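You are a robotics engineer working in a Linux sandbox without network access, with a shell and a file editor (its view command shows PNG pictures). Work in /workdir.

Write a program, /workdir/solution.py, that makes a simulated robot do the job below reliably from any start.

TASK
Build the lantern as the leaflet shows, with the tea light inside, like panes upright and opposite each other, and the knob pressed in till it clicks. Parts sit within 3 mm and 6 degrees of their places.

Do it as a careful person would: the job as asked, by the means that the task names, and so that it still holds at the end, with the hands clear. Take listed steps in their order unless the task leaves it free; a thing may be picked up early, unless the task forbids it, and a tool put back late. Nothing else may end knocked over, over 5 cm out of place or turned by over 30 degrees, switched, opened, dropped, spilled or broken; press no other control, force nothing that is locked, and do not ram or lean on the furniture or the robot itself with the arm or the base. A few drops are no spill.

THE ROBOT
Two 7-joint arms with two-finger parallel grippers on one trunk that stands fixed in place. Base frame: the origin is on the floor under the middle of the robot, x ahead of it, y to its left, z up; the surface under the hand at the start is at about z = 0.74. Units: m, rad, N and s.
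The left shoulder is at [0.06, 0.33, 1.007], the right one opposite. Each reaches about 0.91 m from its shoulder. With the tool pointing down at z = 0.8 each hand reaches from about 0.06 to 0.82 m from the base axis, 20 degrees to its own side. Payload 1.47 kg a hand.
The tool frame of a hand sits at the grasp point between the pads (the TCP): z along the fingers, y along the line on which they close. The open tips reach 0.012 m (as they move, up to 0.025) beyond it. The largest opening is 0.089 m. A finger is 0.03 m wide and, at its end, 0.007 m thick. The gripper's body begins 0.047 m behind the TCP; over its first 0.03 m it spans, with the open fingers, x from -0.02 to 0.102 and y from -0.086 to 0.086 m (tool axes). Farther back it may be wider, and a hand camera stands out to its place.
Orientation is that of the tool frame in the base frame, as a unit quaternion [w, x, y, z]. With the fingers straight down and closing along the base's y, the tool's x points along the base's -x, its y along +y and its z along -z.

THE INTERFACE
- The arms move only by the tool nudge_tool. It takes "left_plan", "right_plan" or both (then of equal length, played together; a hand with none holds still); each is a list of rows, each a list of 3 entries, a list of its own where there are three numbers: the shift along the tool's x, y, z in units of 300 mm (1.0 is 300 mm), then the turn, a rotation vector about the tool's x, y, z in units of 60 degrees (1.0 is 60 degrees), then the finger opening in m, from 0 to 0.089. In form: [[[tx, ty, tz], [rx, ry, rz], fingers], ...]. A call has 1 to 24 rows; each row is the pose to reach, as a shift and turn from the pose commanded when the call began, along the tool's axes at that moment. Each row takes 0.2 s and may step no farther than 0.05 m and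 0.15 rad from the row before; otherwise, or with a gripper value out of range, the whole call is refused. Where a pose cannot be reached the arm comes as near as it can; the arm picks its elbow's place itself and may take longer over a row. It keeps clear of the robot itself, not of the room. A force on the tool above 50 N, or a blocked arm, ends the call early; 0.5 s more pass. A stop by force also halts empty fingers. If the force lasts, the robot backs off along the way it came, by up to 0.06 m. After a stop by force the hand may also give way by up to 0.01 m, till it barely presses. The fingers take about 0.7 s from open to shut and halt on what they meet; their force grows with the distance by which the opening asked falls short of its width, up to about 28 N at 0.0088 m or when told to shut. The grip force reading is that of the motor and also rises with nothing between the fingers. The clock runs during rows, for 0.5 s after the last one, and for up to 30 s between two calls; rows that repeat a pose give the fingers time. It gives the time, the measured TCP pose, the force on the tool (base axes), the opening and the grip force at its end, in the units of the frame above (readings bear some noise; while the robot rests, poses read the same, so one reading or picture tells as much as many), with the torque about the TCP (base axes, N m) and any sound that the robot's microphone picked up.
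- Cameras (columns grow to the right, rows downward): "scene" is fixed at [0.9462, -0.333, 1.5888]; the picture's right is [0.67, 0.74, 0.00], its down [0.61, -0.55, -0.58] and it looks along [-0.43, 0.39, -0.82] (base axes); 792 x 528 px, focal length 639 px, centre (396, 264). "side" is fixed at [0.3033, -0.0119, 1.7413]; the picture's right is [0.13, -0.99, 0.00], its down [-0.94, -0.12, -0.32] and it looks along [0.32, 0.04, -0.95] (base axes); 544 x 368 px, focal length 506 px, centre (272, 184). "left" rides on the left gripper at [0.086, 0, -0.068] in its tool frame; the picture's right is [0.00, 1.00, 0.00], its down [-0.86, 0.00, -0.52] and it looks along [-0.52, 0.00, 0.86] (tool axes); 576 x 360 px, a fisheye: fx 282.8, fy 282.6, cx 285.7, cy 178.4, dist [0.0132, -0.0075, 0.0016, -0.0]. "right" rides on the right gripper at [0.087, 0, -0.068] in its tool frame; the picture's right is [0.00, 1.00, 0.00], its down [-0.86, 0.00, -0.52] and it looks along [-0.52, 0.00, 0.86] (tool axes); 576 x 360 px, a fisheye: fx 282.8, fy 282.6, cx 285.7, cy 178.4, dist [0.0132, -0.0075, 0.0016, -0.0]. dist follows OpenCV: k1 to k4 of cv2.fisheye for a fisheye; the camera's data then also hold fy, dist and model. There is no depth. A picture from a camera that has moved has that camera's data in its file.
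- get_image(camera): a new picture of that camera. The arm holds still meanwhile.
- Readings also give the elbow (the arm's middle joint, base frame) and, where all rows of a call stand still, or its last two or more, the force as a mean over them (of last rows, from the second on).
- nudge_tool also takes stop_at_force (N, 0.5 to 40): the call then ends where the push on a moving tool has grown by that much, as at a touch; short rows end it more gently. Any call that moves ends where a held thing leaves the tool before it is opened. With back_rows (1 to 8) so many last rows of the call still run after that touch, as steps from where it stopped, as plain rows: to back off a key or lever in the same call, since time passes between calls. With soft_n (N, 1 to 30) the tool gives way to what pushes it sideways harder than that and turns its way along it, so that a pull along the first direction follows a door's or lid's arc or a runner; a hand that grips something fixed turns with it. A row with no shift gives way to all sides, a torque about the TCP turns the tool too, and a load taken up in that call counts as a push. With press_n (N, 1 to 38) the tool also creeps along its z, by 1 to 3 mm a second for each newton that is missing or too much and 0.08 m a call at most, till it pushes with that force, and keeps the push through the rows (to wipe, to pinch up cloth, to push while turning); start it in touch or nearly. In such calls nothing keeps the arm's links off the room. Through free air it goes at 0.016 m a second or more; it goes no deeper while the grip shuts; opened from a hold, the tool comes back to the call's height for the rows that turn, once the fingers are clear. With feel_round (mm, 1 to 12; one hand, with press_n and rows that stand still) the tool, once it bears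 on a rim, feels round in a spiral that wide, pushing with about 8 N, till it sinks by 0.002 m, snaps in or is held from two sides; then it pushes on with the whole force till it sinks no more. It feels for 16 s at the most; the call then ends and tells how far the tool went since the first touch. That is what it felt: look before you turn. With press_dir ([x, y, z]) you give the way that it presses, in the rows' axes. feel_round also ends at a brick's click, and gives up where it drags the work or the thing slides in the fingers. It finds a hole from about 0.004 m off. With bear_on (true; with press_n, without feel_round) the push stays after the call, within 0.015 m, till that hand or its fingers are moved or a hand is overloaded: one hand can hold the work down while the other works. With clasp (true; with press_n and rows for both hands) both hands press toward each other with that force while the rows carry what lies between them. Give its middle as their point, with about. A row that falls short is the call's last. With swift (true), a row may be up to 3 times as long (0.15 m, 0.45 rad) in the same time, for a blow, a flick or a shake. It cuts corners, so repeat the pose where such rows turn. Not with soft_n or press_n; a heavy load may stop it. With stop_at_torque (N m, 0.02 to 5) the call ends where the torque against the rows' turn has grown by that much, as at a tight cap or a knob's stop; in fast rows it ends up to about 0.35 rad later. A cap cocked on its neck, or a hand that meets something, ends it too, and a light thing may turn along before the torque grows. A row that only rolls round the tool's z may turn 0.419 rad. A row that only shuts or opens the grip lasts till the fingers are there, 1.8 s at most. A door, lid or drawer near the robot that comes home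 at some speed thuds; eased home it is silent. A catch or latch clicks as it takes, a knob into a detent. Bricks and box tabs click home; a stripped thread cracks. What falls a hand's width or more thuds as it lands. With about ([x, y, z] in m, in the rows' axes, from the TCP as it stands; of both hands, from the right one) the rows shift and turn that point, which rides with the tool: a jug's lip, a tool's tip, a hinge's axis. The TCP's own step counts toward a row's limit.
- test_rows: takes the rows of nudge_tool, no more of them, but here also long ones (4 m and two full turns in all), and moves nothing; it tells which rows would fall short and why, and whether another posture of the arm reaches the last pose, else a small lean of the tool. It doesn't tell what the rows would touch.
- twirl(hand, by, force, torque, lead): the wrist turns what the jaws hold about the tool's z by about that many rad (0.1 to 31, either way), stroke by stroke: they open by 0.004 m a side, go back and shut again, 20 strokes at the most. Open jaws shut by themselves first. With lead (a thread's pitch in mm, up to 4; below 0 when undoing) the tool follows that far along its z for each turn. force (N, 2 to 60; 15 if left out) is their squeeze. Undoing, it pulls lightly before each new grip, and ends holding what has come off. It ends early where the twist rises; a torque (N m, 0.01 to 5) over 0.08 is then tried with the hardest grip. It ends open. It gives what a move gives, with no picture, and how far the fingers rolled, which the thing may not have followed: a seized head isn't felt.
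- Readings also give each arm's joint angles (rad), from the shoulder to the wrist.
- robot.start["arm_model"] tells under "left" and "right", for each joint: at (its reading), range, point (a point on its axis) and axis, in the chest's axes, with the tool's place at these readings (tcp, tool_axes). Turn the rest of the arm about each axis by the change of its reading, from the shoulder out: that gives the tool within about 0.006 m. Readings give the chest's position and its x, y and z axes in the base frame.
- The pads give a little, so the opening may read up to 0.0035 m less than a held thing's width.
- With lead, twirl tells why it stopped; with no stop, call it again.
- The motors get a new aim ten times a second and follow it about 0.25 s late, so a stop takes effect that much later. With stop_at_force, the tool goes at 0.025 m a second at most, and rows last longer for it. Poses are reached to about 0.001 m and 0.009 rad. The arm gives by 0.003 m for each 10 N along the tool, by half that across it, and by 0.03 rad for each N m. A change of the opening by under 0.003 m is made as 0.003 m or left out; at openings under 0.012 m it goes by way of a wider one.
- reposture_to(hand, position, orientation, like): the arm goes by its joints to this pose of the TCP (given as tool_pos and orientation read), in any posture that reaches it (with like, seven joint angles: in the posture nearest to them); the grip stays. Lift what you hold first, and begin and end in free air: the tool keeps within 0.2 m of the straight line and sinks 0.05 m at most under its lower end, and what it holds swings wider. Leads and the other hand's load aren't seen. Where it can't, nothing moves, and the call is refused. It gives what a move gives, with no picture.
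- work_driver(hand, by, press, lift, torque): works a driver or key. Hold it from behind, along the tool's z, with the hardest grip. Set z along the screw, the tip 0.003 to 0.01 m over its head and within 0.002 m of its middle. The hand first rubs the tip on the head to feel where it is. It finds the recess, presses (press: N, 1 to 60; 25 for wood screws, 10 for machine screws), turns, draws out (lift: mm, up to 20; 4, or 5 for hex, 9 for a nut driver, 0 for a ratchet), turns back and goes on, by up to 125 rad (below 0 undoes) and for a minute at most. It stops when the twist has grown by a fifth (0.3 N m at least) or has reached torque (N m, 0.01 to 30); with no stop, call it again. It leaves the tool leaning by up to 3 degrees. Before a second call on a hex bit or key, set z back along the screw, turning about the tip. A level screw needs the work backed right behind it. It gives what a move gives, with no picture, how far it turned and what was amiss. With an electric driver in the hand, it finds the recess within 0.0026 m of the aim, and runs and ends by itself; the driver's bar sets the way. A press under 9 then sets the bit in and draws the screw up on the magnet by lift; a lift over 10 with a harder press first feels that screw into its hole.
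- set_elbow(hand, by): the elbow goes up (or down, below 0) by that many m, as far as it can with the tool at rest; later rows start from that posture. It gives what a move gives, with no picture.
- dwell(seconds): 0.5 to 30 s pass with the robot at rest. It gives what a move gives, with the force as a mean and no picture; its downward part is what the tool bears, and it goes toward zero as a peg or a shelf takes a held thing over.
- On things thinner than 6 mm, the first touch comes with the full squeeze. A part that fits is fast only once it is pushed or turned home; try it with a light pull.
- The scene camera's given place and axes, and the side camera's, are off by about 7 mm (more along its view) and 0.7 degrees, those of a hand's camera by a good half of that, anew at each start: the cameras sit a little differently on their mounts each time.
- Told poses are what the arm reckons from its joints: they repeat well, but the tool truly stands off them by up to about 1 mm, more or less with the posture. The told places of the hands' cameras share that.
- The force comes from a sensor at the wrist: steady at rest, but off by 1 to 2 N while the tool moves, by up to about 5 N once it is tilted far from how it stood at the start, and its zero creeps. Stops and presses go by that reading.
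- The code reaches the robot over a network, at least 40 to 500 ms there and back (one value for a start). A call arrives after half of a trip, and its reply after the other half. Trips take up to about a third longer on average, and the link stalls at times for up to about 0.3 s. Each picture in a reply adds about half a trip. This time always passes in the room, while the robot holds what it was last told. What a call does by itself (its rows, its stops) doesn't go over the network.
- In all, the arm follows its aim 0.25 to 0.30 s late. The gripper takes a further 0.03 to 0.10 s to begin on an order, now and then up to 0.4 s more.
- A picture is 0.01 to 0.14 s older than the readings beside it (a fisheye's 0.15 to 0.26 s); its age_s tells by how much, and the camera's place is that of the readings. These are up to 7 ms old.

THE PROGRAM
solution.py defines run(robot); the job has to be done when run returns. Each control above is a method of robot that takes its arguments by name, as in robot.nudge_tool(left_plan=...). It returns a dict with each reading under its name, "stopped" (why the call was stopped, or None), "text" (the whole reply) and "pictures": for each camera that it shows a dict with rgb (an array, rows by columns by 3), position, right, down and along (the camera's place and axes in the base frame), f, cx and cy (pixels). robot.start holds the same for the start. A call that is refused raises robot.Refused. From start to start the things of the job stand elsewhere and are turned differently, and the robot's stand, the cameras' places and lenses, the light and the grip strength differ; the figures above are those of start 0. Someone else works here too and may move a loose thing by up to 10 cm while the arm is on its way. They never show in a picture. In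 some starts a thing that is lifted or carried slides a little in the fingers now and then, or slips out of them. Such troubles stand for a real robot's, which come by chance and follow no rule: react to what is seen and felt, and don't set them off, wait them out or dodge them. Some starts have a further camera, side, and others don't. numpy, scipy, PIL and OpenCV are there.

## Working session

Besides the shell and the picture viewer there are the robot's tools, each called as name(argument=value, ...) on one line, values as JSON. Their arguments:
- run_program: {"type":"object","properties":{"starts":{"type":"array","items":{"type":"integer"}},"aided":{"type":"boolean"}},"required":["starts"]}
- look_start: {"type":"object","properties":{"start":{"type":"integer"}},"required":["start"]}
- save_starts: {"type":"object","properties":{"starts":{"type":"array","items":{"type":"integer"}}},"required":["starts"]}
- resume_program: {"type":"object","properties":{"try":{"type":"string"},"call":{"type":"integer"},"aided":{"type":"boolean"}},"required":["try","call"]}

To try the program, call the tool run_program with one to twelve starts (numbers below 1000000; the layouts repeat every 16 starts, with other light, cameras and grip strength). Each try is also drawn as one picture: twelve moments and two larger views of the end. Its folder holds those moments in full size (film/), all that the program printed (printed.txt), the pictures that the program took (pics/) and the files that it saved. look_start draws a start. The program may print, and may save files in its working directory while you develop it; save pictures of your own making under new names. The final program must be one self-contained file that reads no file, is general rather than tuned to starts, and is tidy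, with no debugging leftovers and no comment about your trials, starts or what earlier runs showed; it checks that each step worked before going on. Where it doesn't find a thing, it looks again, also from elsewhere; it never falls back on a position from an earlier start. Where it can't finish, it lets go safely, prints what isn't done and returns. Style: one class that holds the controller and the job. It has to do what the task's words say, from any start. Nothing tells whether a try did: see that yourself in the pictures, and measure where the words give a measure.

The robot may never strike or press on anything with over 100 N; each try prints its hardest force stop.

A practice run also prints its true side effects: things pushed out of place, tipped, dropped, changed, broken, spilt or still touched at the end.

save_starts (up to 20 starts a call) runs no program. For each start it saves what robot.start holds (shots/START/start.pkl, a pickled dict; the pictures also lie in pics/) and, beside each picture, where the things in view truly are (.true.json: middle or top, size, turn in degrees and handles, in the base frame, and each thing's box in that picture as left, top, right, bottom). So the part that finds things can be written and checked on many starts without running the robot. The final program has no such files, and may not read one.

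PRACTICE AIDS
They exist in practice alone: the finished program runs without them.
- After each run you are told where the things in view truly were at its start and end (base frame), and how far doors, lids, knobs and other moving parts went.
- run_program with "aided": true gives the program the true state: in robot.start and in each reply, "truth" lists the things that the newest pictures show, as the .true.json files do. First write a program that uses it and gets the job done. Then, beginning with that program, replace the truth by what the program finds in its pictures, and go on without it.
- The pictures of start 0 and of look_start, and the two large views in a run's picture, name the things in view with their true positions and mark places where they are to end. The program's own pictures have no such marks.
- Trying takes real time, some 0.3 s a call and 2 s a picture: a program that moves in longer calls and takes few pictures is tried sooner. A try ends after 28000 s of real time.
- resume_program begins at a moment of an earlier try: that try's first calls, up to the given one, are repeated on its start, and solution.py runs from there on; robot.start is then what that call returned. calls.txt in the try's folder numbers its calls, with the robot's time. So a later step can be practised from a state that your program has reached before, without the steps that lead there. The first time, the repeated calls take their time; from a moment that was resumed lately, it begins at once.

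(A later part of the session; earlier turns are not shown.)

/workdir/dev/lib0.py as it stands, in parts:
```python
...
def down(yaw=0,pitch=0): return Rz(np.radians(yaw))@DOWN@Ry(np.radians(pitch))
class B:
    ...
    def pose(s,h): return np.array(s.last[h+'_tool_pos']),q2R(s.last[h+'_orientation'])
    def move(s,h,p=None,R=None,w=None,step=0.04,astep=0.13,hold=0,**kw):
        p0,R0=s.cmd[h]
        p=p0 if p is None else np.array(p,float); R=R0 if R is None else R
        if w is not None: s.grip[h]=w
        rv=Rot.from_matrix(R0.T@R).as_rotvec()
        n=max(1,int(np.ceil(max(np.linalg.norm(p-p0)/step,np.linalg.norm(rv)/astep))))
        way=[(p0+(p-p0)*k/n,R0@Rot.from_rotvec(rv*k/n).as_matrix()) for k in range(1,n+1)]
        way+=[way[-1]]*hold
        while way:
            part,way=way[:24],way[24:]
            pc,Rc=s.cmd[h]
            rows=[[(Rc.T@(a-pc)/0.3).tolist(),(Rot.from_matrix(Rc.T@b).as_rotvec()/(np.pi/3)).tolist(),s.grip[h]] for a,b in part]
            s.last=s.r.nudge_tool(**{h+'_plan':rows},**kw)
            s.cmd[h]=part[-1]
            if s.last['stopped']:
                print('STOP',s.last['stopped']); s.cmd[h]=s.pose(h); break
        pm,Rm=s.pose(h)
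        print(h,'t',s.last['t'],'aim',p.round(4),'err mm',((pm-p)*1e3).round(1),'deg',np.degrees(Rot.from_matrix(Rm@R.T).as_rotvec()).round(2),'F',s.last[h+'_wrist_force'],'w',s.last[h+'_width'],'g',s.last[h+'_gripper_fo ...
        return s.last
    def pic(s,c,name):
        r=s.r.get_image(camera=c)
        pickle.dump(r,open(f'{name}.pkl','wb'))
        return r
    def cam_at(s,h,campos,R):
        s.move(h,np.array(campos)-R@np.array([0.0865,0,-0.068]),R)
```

View /workdir/view/a.png

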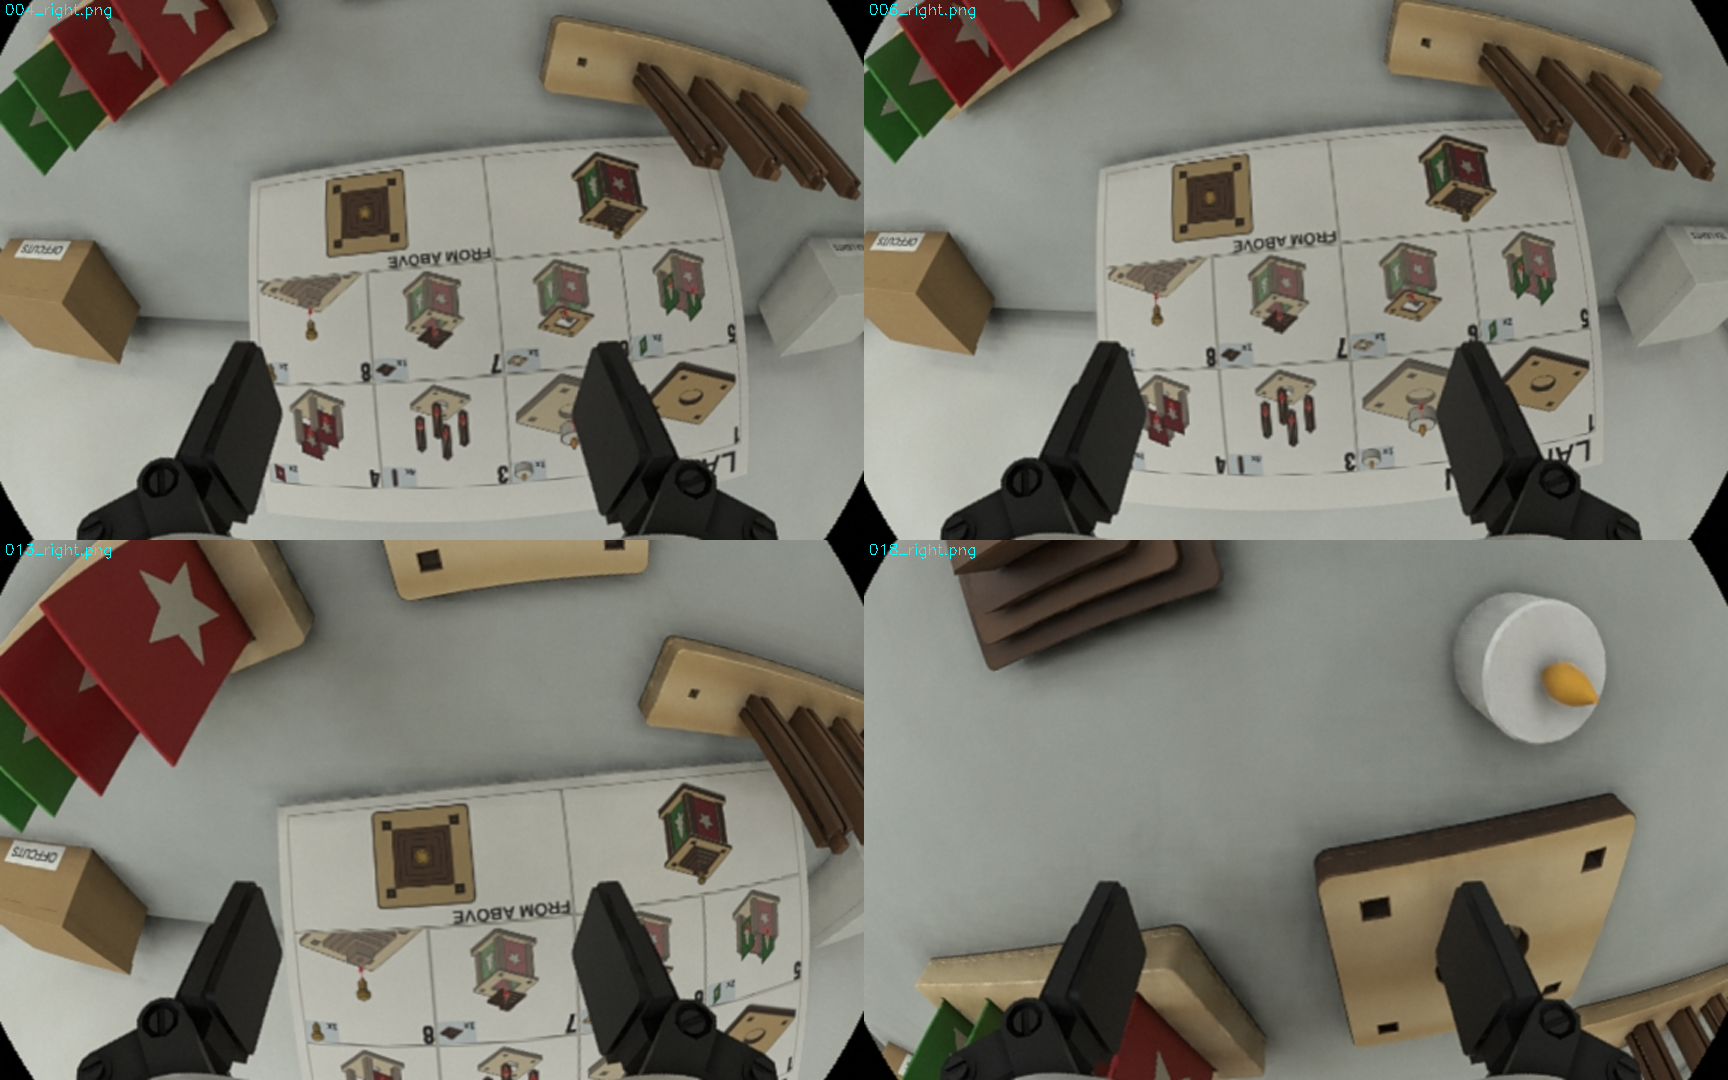

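View /workdir/view/b.png

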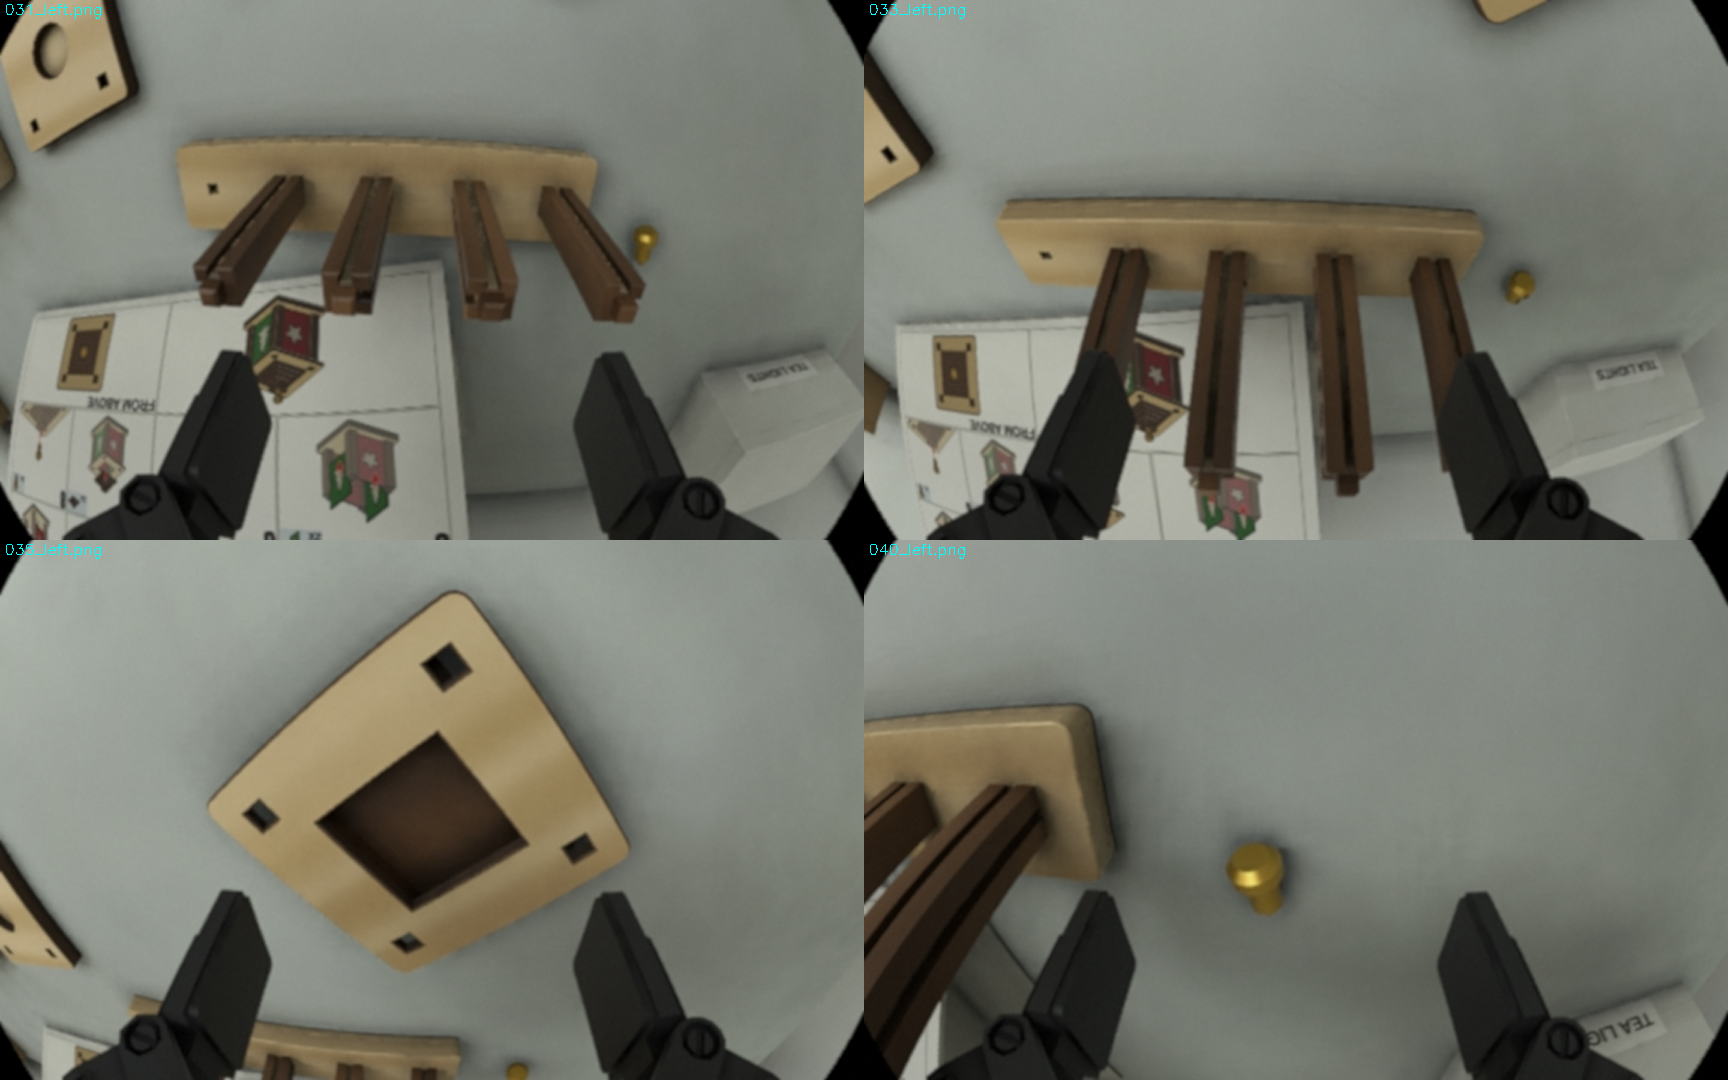

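```bash
cd /workdir; python3 - <<'E'
s=open('dev/lib0.py').read()
s=s.replace("""        p0,R0=s.cmd[h]
        p=p0 if""","""        if anchor: s.cmd[h]=s.pose(h)
        p0,R0=s.cmd[h]
        p=p0 if""").replace("hold=0,**kw","hold=0,anchor=True,**kw")
s=s.replace("""            if s.last['stopped']:""","""            if np.linalg.norm(s.pose(h)[0]-part[-1][0])>0.004: s.cmd[h]=s.pose(h)
            if s.last['stopped']:""")
s=s.replace("""        pickle.dump(r,open""","""        r=dict(r); r['state']={k:v for k,v in s.last.items() if k!='pictures'}
        pickle.dump(r,open""")
s+='''    def view(s,h,pt,R,d,name):
        along=R@np.array([-0.517,0,0.856])
        s.cam_at(h,np.array(pt)-along*d,R); s.move(h,hold=1,anchor=False); s.pic(h,name)
'''
open('dev/lib0.py','w').write(s)
E
cat dev/lib0.py > solution.py; cat >> solution.py <<'E'
def run(robot):
    b=B(robot)
    b.move('right',[0.4,-0.4,1.05],down(0,0))
    h='left'
    base=[0.594,0.035,0.754]
    b.move(h,[0.55,0.1,1.0],down(-30,0))
    k=0
    for yaw,pitch,d in [(-30,0,0.3),(-30,0,0.2),(-30,0,0.14),(-30,-20,0.2),(-30,20,0.2),(-75,0,0.2),(-120,0,0.2),(-75,0,0.3),(15,0,0.3),(15,0,0.15),(60,0,0.2),(100,0,0.2)]:
        R=down(yaw,pitch)
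        pt=np.array(base)+R[:,0]*np.array([1,1,0])*(-0.02)
        if d<0.16: pt=pt+[0,0,0.01]
        b.view(h,pt,R,d,f'base{k}'); k+=1
    b.move(h,[0.55,0.1,1.0],down(0,0))
    # posts from above, under the camera
    b.move(h,[0.66,0.24,0.97],down(0,0))
    b.move(h,[0.71,0.24,0.895],down(0,0)); b.pic(h,'post0')
    b.move(h,[0.66,0.24,0.93],down(90,0))
    b.move(h,[0.71,0.27,0.895],down(90,0)); b.pic(h,'post1')
    b.move(h,[0.71,0.33,0.895],down(90,0)); b.pic(h,'post2')
    b.move(h,[0.68,0.24,0.93],down(160,0))
    b.move(h,[0.66,0.23,0.895],down(170,0)); b.pic(h,'post3')
    b.move(h,[0.63,0.235,0.87],down(170,0)); b.pic(h,'post4')
    b.move(h,[0.63,0.235,0.95],down(170,0))
    b.move(h,[0.6,0.3,1.0],down(0,0))
    b.view(h,[0.503,0.368,0.761],down(0,0),0.17,'frame0')
    b.view(h,[0.503,0.368,0.761],down(38,0),0.17,'frame1')
    b.view(h,[0.503,0.368,0.761],down(38,-25),0.17,'frame2')
    b.view(h,[0.503,0.368,0.761],down(-52,-25),0.17,'frame3')
    b.move(h,[0.5,0.45,1.05],down(0,0))
    h='right'
    b.move(h,[0.45,-0.1,1.0],down(0,0))
    b.move(h,[0.456,-0.1,0.82],down(12,0)); b.pic(h,'roof0')
    b.move(h,[0.50,-0.09,0.81],down(12,0)); b.pic(h,'roof1')
    b.move(h,[0.39,-0.11,0.85],down(12,0))
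    b.move(h,[0.37,-0.11,0.79],down(12,-40)); b.pic(h,'roof2')
    b.move(h,[0.37,-0.11,0.85],down(12,-40))
    b.move(h,[0.42,0.0,0.85],down(12,-40))
    b.move(h,[0.43,0.01,0.78],down(12,-40)); b.pic(h,'tea0')
    b.move(h,[0.43,0.01,0.85],down(12,-40))
    b.move(h,[0.49,0.02,0.81],down(12,0)); b.pic(h,'tea1')
    b.move(h,[0.49,0.02,0.95],down(12,0))
    b.move(h,[0.66,-0.166,0.95],down(17,0)); b.pic(h,'pane0')
    b.move(h,[0.654,-0.143,0.88],down(17,0)); b.pic(h,'pane1')
    b.move(h,[0.654,-0.143,0.95],down(17,0))
    b.move(h,[0.62,-0.07,0.90],down(-73,-10)); b.pic(h,'pane2')
    b.move(h,[0.45,-0.3,1.05],down(0,0))
E
```

```text
(no output)
```

run_program(starts=[0], aided=true)

```text
start 0: the program ran to its end; ended at 109 s after 91 calls; force stops 0; side effects: none; picture: runs/003_start0/film.png
truly, at the start (base frame, m): lantern base middle [0.594, 0.035, 0.747], turned 102.0 degrees; grooved post middle [0.716, 0.367, 0.808], turned 87.0 degrees; grooved post middle [0.714, 0.315, 0.808], turned 177.0 degrees; grooved post middle [0.711, 0.263, 0.808], turned 87.0 degrees; grooved post middle [0.709, 0.211, 0.808], turned 177.0 degrees; battery tea light middle [0.479, 0.021, 0.76], turned -19.0 degrees; red star pane middle [0.639, -0.095, 0.797], turned 17.0 degrees; green tree pane middle [0.67, -0.191, 0.797], turned 17.0 degrees; red star pane middle [0.654, -0.143, 0.797], turned 17.0 degrees; green tree pane middle [0.685, -0.238, 0.797], turned 17.0 degrees; top frame middle [0.503, 0.368, 0.757], turned -52.0 degrees; lantern roof middle [0.436, -0.101, 0.76], turned 102.0 degrees; brass knob middle [0.751, 0.442, 0.747], turned 65.0 degrees; frame rest middle [0.503, 0.368, 0.747], turned -52.0 degrees; post block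 middle [0.711, 0.263, 0.748], turned -93.0 degrees; pane block middle [0.662, -0.166, 0.751], turned -73.0 degrees
truly, at the end (base frame, m): lantern base middle [0.594, 0.035, 0.747], turned 102.0 degrees; grooved post middle [0.716, 0.367, 0.808], turned 87.0 degrees; grooved post middle [0.714, 0.315, 0.808], turned 177.0 degrees; grooved post middle [0.711, 0.263, 0.808], turned 87.0 degrees; grooved post middle [0.709, 0.211, 0.808], turned 177.0 degrees; battery tea light middle [0.479, 0.021, 0.76], turned -19.0 degrees; red star pane middle [0.639, -0.095, 0.797], turned 17.0 degrees; green tree pane middle [0.67, -0.191, 0.797], turned 17.0 degrees; red star pane middle [0.654, -0.143, 0.797], turned 17.0 degrees; green tree pane middle [0.685, -0.238, 0.797], turned 17.0 degrees; top frame middle [0.503, 0.368, 0.757], turned -52.0 degrees; lantern roof middle [0.436, -0.101, 0.76], turned 102.0 degrees; brass knob middle [0.751, 0.442, 0.747], turned 65.0 degrees; frame rest middle [0.503, 0.368, 0.747], turned -52.0 degrees; pane block middle [0.662, -0.166, 0.751], turned -73.0 degrees; post block middle [0.711, 0.263, 0.748], turned -93.0 degrees
838, 2.26, 0.328, 0.71, -3.058] []
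right t 83.6 aim [ 0.5  -0.09  0.81] err mm [-0.4  0.  -0.7] deg [0.09 0.24 0.29] F [-0.2, 0.2, 0.0] w 0.0889 g 0.1 q [1.018, 0.382, -0.538, 2.1, 0.295, 0.735, -3.067] []
right t 85.0 aim [ 0.39 -0.11  0.85] err mm [-0.6  0.6  0.7] deg [ 0.06 -0.57 -0.18] F [-0.1, 0.0, -0.2] w 0.0889 g 0.1 q [1.159, -0.075, -0.569, 2.484, -0.07, 0.714, -2.704] []
right t 87.0 aim [ 0.37 -0.11  0.79] err mm [ 0.2 -1.2 -0.2] deg [-0.19  0.74  0.05] F [-0.4, 0.2, -0.2] w 0.0889 g 0.2 q [0.897, -0.002, -0.264, 2.71, -2.231, 0.333, -0.55] []
right t 88.2 aim [ 0.37 -0.11  0.85] err mm [-1.4  0.7  0.3] deg [-0.24 -0.14  0.12] F [-0.2, -0.2, -0.2] w 0.0889 g 0.1 q [0.833, -0.257, -0.239, 2.798, -1.817, 0.307, -1.049] []
right t 90.5 aim [0.42 0.   0.85] err mm [ 1.  -1.2  0.5] deg [ 0.45 -0.07 -0.11] F [-0.3, -0.2, -0.3] w 0.0889 g 0.0 q [0.902, 0.084, -0.143, 2.44, -1.587, 0.33, -1.105] []
right t 91.5 aim [0.43 0.01 0.78] err mm [ 0.7  0.2 -0.2] deg [-0.14 -0.35 -0.1 ] F [0.0, -0.3, -0.5] w 0.0889 g 0.2 q [0.895, 0.33, -0.119, 2.314, -1.88, 0.347, -0.763] []
right t 93.5 aim [0.43 0.01 0.85] err mm [-0.1  0.9 -0.1] deg [ 0.02  0.14 -0.01] F [0.0, -0.3, -0.1] w 0.0889 g 0.1 q [0.89, 0.126, -0.124, 2.391, -1.529, 0.333, -1.157] []
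right t 95.5 aim [0.49 0.02 0.81] err mm [ 0.   0.2 -0.4] deg [-0.04  0.34  0.17] F [-0.1, 0.2, -0.1] w 0.0889 g 0.0 q [0.517, 0.487, 0.183, 1.869, -0.115, 0.801, -2.595] []
right t 97.1 aim [0.49 0.02 0.95] err mm [-1.5 -0.6  0.1] deg [ 0.14 -0.22  0.17] F [-0.2, -0.1, -0.4] w 0.0889 g 0.0 q [0.483, 0.295, 0.229, 1.724, -0.073, 1.127, -2.621] []
right t 100.0 aim [ 0.66  -0.166  0.95 ] err mm [-0.5 -0.5  1.1] deg [-0.02  0.11  0.02] F [0.0, 0.2, -0.1] w 0.0889 g 0.0 q [0.023, 0.565, 0.342, 1.34, -0.19, 1.271, -3.065] []
right t 101.3 aim [ 0.654 -0.143  0.88 ] err mm [ 0.3  0.8 -0.1] deg [-0.02  0.11  0.02] F [0.0, 0.1, -0.2] w 0.0889 g 0.1 q [0.052, 0.627, 0.34, 1.456, -0.222, 1.101, -3.004] []
right t 102.5 aim [ 0.654 -0.143  0.95 ] err mm [-0.7 -0.3 -0.2] deg [-0.06 -0.36  0.02] F [-0.2, 0.1, -0.2] w 0.0889 g 0.0 q [0.047, 0.562, 0.361, 1.354, -0.202, 1.255, -3.018] []
right t 105.8 aim [ 0.62 -0.07  0.9 ] err mm [ 1.  -0.7  0.1] deg [-0.03  0.15 -0.36] F [-0.1, 0.0, 0.1] w 0.0889 g 0.1 q [0.428, 0.595, 0.089, 1.408, -0.237, 1.19, -1.265] []
right t 109.4 aim [ 0.45 -0.3   1.05] err mm [0.7 0.7 0. ] deg [ 0.   -0.23  0.11] F [-0.5, 0.2, -0.4] w 0.0889 g 0.0 q [0.11, -0.298, -0.028, 2.11, -0.009, 1.326, -3.058] []
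```

```bash
cd /workdir; cut -c1-220 runs/003_start0/printed.txt | head -48 | awk 'NR%2==1'; cat > dev/pm.py <<'E'
import sys,cv2,numpy as np,pickle
# pm.py out scale cols dir names...   (name or name:x0,y0,x1,y1)
out,sc,cols,d=sys.argv[1],float(sys.argv[2]),int(sys.argv[3]),sys.argv[4]
ims=[]
for f in sys.argv[5:]:
    n,_,c=f.partition(':')
    i=list(pickle.load(open(f'{d}/{n}.pkl','rb'))['pictures'].values())[0]['rgb'][:,:,::-1]
    if c:
        x0,y0,x1,y1=map(int,c.split(',')); i=i[y0:y1,x0:x1]
        i=(255*(i/255.)**0.7).astype(np.uint8)
    i=cv2.resize(i,None,fx=sc,fy=sc,interpolation=cv2.INTER_CUBIC if sc>1 else cv2.INTER_AREA)
    cv2.putText(i,f,(4,14),0,0.5,(255,255,0),1); ims.append(i)
H=max(i.shape[0] for i in ims);W=max(i.shape[1] for i in ims)
rows=(len(ims)+cols-1)//cols
o=np.zeros((rows*H,cols*W,3),np.uint8)
for k,i in enumerate(ims): o[(k//cols)*H:(k//cols)*H+i.shape[0],(k%cols)*W:(k%cols)*W+i.shape[1]]=i
cv2.imwrite(out,o)
E
python3 dev/pm.py view/a.png 1 3 runs/003_start0 post0 post1 post2 post3 post4 frame2 roof0 roof1 roof2 tea0 pane1 pane2
```

```text
right t 2.8 aim [ 0.4  -0.4   1.05] err mm [0.3 0.9 0. ] deg [0.   0.11 0.  ] F [-0.1, 0.0, 0.1] w 0.0889 g 0.0 q [1.049, -0.834, -0.852, 2.189, -0.59, 1.58, -2.752] []
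left t 6.5 aim [0.5519 0.0593 0.9428] err mm [0.2 0.3 0.2] deg [-0.11  0.03 -0.02] F [0.4, 0.0, 0.1] w 0.0889 g 0.0 q [2.707, -0.679, -1.906, 1.655, -0.663, 1.295, -2.74] []
left t 9.8 aim [0.5967 0.0335 0.8572] err mm [ 0.9 -0.7  0.8] deg [0.03 0.11 0.09] F [0.4, 0.6, 0.0] w 0.0889 g 0.1 q [2.902, -0.93, -2.042, 1.487, -0.85, 1.253, -2.697] []
left t 12.1 aim [0.6235 0.0179 0.8158] err mm [ 0.7 -0.6  0.4] deg [-0.06 -0.22 -0.38] F [0.1, -0.2, 0.3] w 0.0889 g 0.0 q [2.995, -1.084, -2.065, 1.333, -0.953, 1.265, -2.707] []
left t 14.5 aim [0.566  0.0512 0.8452] err mm [ 0.4 -0.2  0.8] deg [ 0.04 -0.03  0.36] F [0.7, -0.1, 0.0] w 0.0889 g 0.0 q [2.541, -0.803, -1.918, 2.023, -1.194, 0.744, -2.393] []
left t 17.6 aim [0.6271 0.0159 0.8568] err mm [-15.2   9.6  -3.2] deg [-5.29 -8.6   0.02] F [0.3, 0.4, 0.0] w 0.0889 g 0.1 q [3.06, -1.274, -1.749, 1.056, -1.15, 1.723, -2.714] []
left t 20.6 aim [0.5948 0.032  0.8572] err mm [ 5.7 -2.6 -1.5] deg [ 2.9   2.27 16.68] F [0.1, 0.0, 0.4] w 0.0889 g 0.0 q [2.896, -1.447, -1.449, 1.325, -1.457, 1.78, -3.061] []
left t 22.6 aim [0.5924 0.0323 0.8572] err mm [ 8.6 -2.7 -1.6] deg [ 3.77  0.93 61.67] F [0.3, -0.2, 0.2] w 0.0889 g 0.0 q [2.916, -1.557, -1.312, 1.323, -1.6, 1.887, -3.06] []
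left t 24.7 aim [0.5814 0.0819 0.9428] err mm [ 19.6 -50.2 -85.9] deg [ 2.9   2.27 16.68] F [0.1, 0.0, 0.1] w 0.0889 g 0.1 q [2.909, -1.555, -1.311, 1.328, -1.597, 1.888, -3.06] []
left t 28.5 aim [0.5471 0.0224 0.9428] err mm [-0.3 -0.1 -0.2] deg [-0.11 -0.01 -0.05] F [0.5, 0.2, 0.0] w 0.0889 g 0.1 q [2.836, -1.47, -1.194, 1.522, -1.482, 1.948, -1.627] []
left t 31.2 aim [0.622  0.0425 0.8244] err mm [-0.2 -0.1  0.3] deg [-0.14  0.21 -0.18] F [0.3, -0.3, 0.1] w 0.0889 g 0.0 q [2.845, -1.609, -1.351, 1.375, -1.649, 1.777, -1.817] []
left t 34.5 aim [0.5956 0.0377 0.8572] err mm [-0.  -0.3  0.1] deg [ 0.06 -0.1   0.  ] F [0.0, 0.3, 0.2] w 0.0889 g 0.1 q [2.822, -1.59, -1.295, 1.47, -1.623, 1.843, -0.956] []
left t 37.5 aim [0.5935 0.0381 0.8572] err mm [-0.3 -0.1 -0.3] deg [0.16 0.01 0.14] F [0.1, 0.1, 0.4] w 0.0889 g 0.1 q [2.817, -1.588, -1.3, 1.477, -1.614, 1.841, -0.251] []
left t 42.2 aim [0.55 0.1  1.  ] err mm [-0.3  0.1  0.2] deg [-0.23 -0.34  0.11] F [0.1, 0.2, 0.7] w 0.0889 g 0.1 q [2.695, -1.45, -1.049, 1.566, -1.44, 2.084, -1.957] []
left t 45.1 aim [0.71  0.24  0.895] err mm [-0.4  0.6 -0.5] deg [ 0.11  0.   -0.23] F [-0.2, 0.2, 0.6] w 0.0889 g 0.1 q [2.66, -1.517, -1.239, 1.134, -1.667, 1.895, -2.499] []
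left t 49.5 aim [0.71  0.27  0.895] err mm [-0.4 -1.   0.3] deg [0.08 0.24 0.  ] F [0.2, -0.2, 0.0] w 0.0889 g 0.0 q [2.616, -1.548, -1.19, 1.152, -1.709, 1.93, -0.963] []
left t 53.6 aim [0.68 0.24 0.93] err mm [-0.5  1.   0. ] deg [ 0.3  -0.29 -0.15] F [0.6, -0.1, 0.1] w 0.0889 g 0.1 q [2.609, -1.557, -1.098, 1.281, -1.709, 2.026, 0.367] []
left t 55.6 aim [0.63  0.235 0.87 ] err mm [0.  0.  0.3] deg [-0.13 -0.22 -0.21] F [-0.3, 0.5, 0.1] w 0.0889 g 0.0 q [2.445, -1.73, -1.136, 1.623, -1.724, 2.004, 0.679] []
left t 62.2 aim [0.6 0.3 1. ] err mm [0.1 0.2 0.2] deg [0.11 0.11 0.23] F [0.4, -0.2, 0.0] w 0.0889 g 0.0 q [2.372, -1.534, -0.958, 1.553, -1.536, 2.187, -2.332] []
left t 65.1 aim [0.5016 0.368  0.8385] err mm [-0.8 -0.3  0.6] deg [0.11 0.11 0.23] F [0.3, 0.2, 0.2] w 0.0889 g 0.0 q [1.77, -1.688, -1.307, 2.19, -1.511, 1.855, -2.327] []
left t 68.2 aim [0.5019 0.3671 0.8385] err mm [ 0.7 -0.   0.2] deg [ 0.   0.  -0.3] F [0.0, -0.1, 0.3] w 0.0889 g 0.1 q [1.768, -1.672, -1.316, 2.187, -1.504, 1.836, -1.674] []
left t 70.8 aim [0.4762 0.3471 0.8307] err mm [-0.3 -0.3 -0.3] deg [-0.3  -0.26 -0.18] F [0.5, -0.2, 0.1] w 0.0889 g 0.1 q [1.649, -1.611, -1.393, 2.599, -1.876, 1.765, -1.44] []
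left t 74.9 aim [0.481  0.3851 0.8308] err mm [-0.3 -0.3  0.2] deg [ 0.11 -0.03  0.02] F [0.3, -0.2, 0.4] w 0.0889 g 0.1 q [1.258, -1.613, -1.508, 2.525, -1.576, 1.215, -3.056] []
right t 79.9 aim [ 0.45 -0.1   1.  ] err mm [-0.6 -1.7 -0.1] deg [0.   0.11 0.  ] F [-0.4, 0.0, -0.4] w 0.0889 g 0.1 q [1.539, -0.143, -0.96, 2.032, -0.124, 1.194, -2.512] []
```

View /workdir/view/a.png

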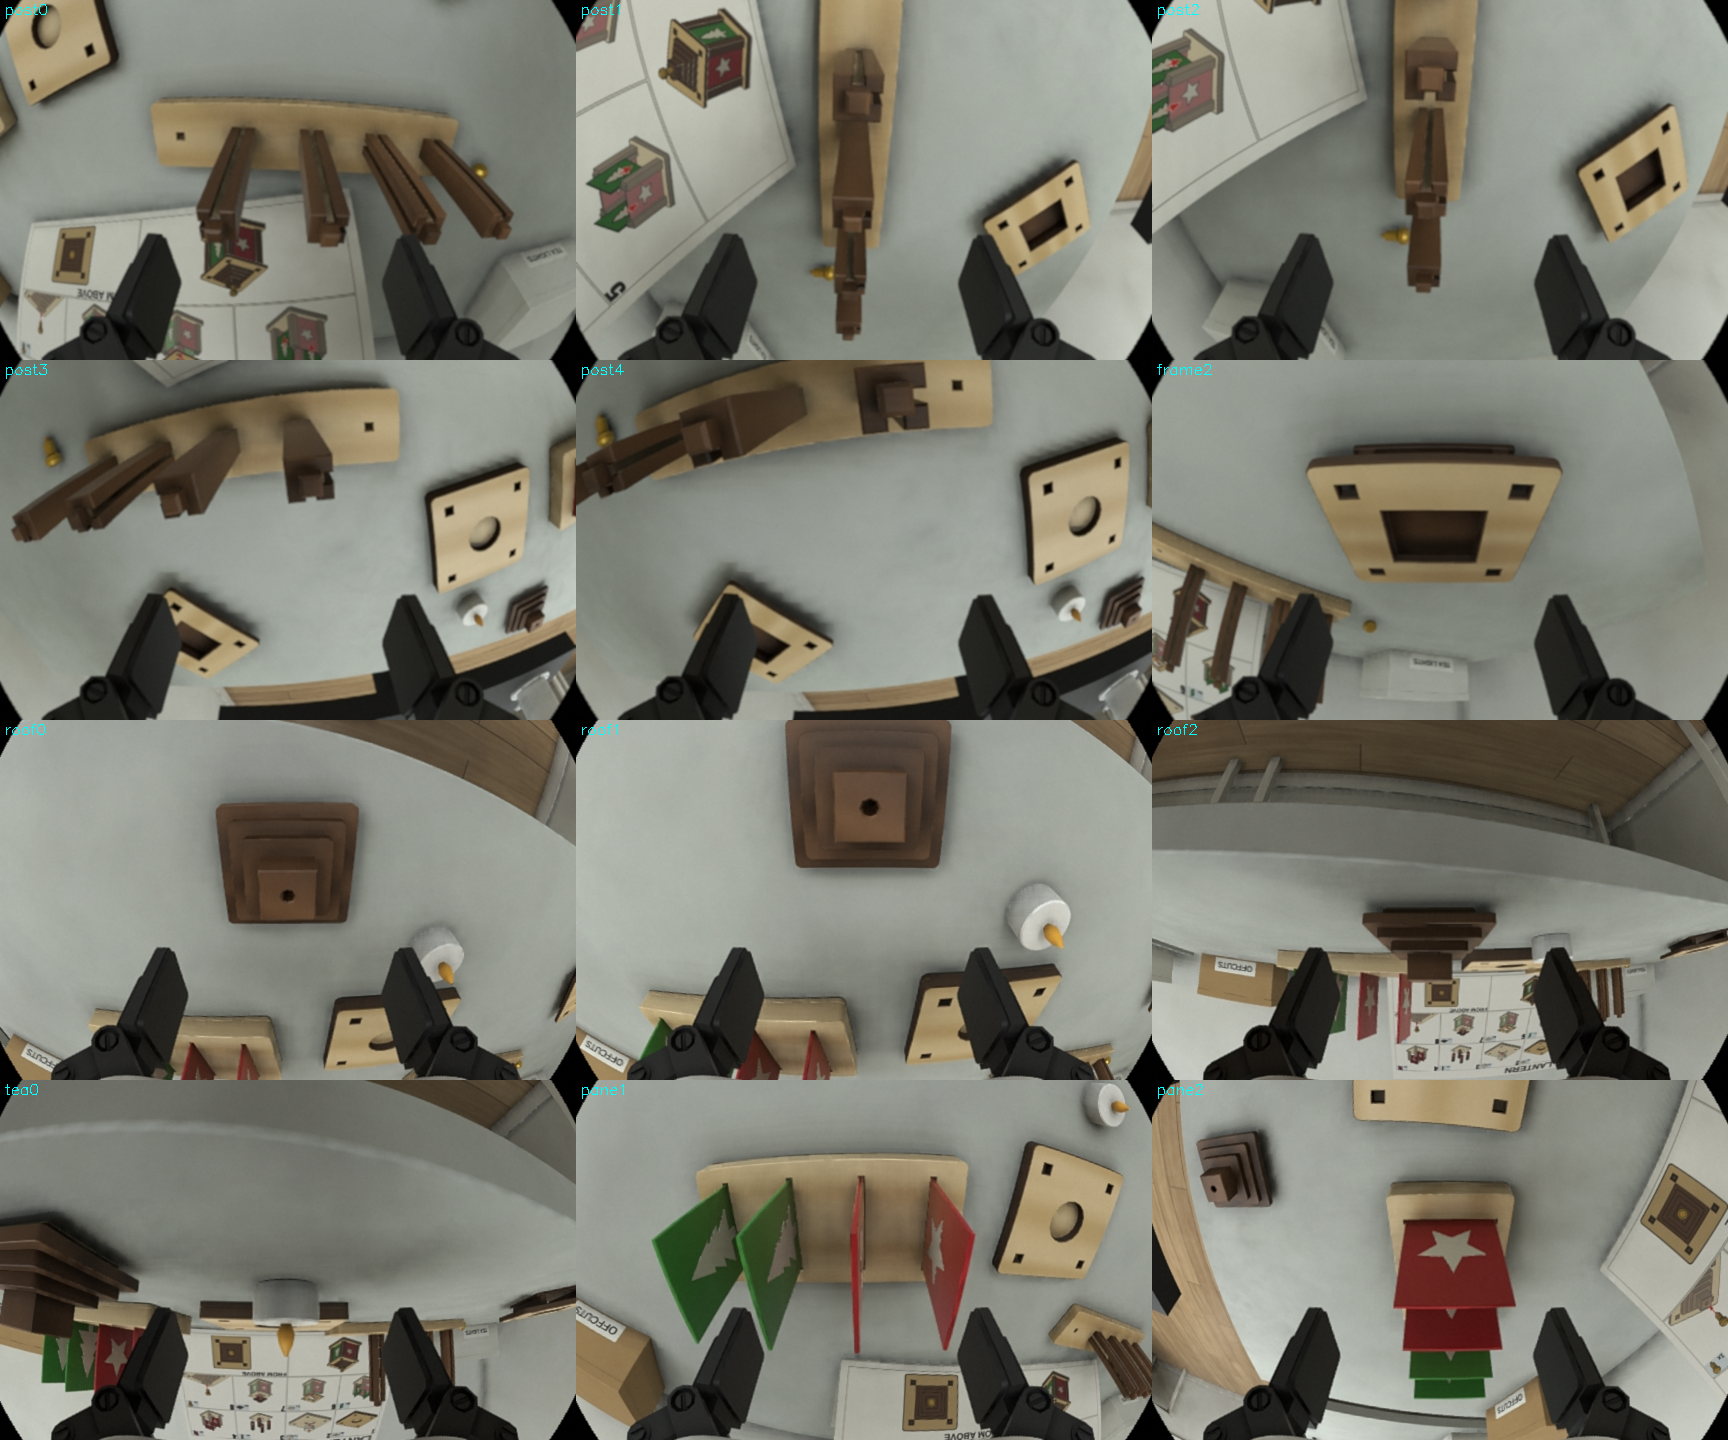

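```bash
cd /workdir; python3 dev/pm.py view/a.png 5 3 runs/003_start0 post1:235,35,345,135 post2:225,20,335,120 post4:260,0,370,100 post0:180,160,290,260 post0:280,160,390,260 post3:255,55,365,155;  python3 dev/pm.py view/b.png 3 3 runs/003_start0 base9:200,50,390,230 base2:200,50,390,230 roof1:200,0,390,180 roof2:190,150,380,300 tea0:190,150,380,300 frame1:200,50,390,230
```

```text
(no output)
```

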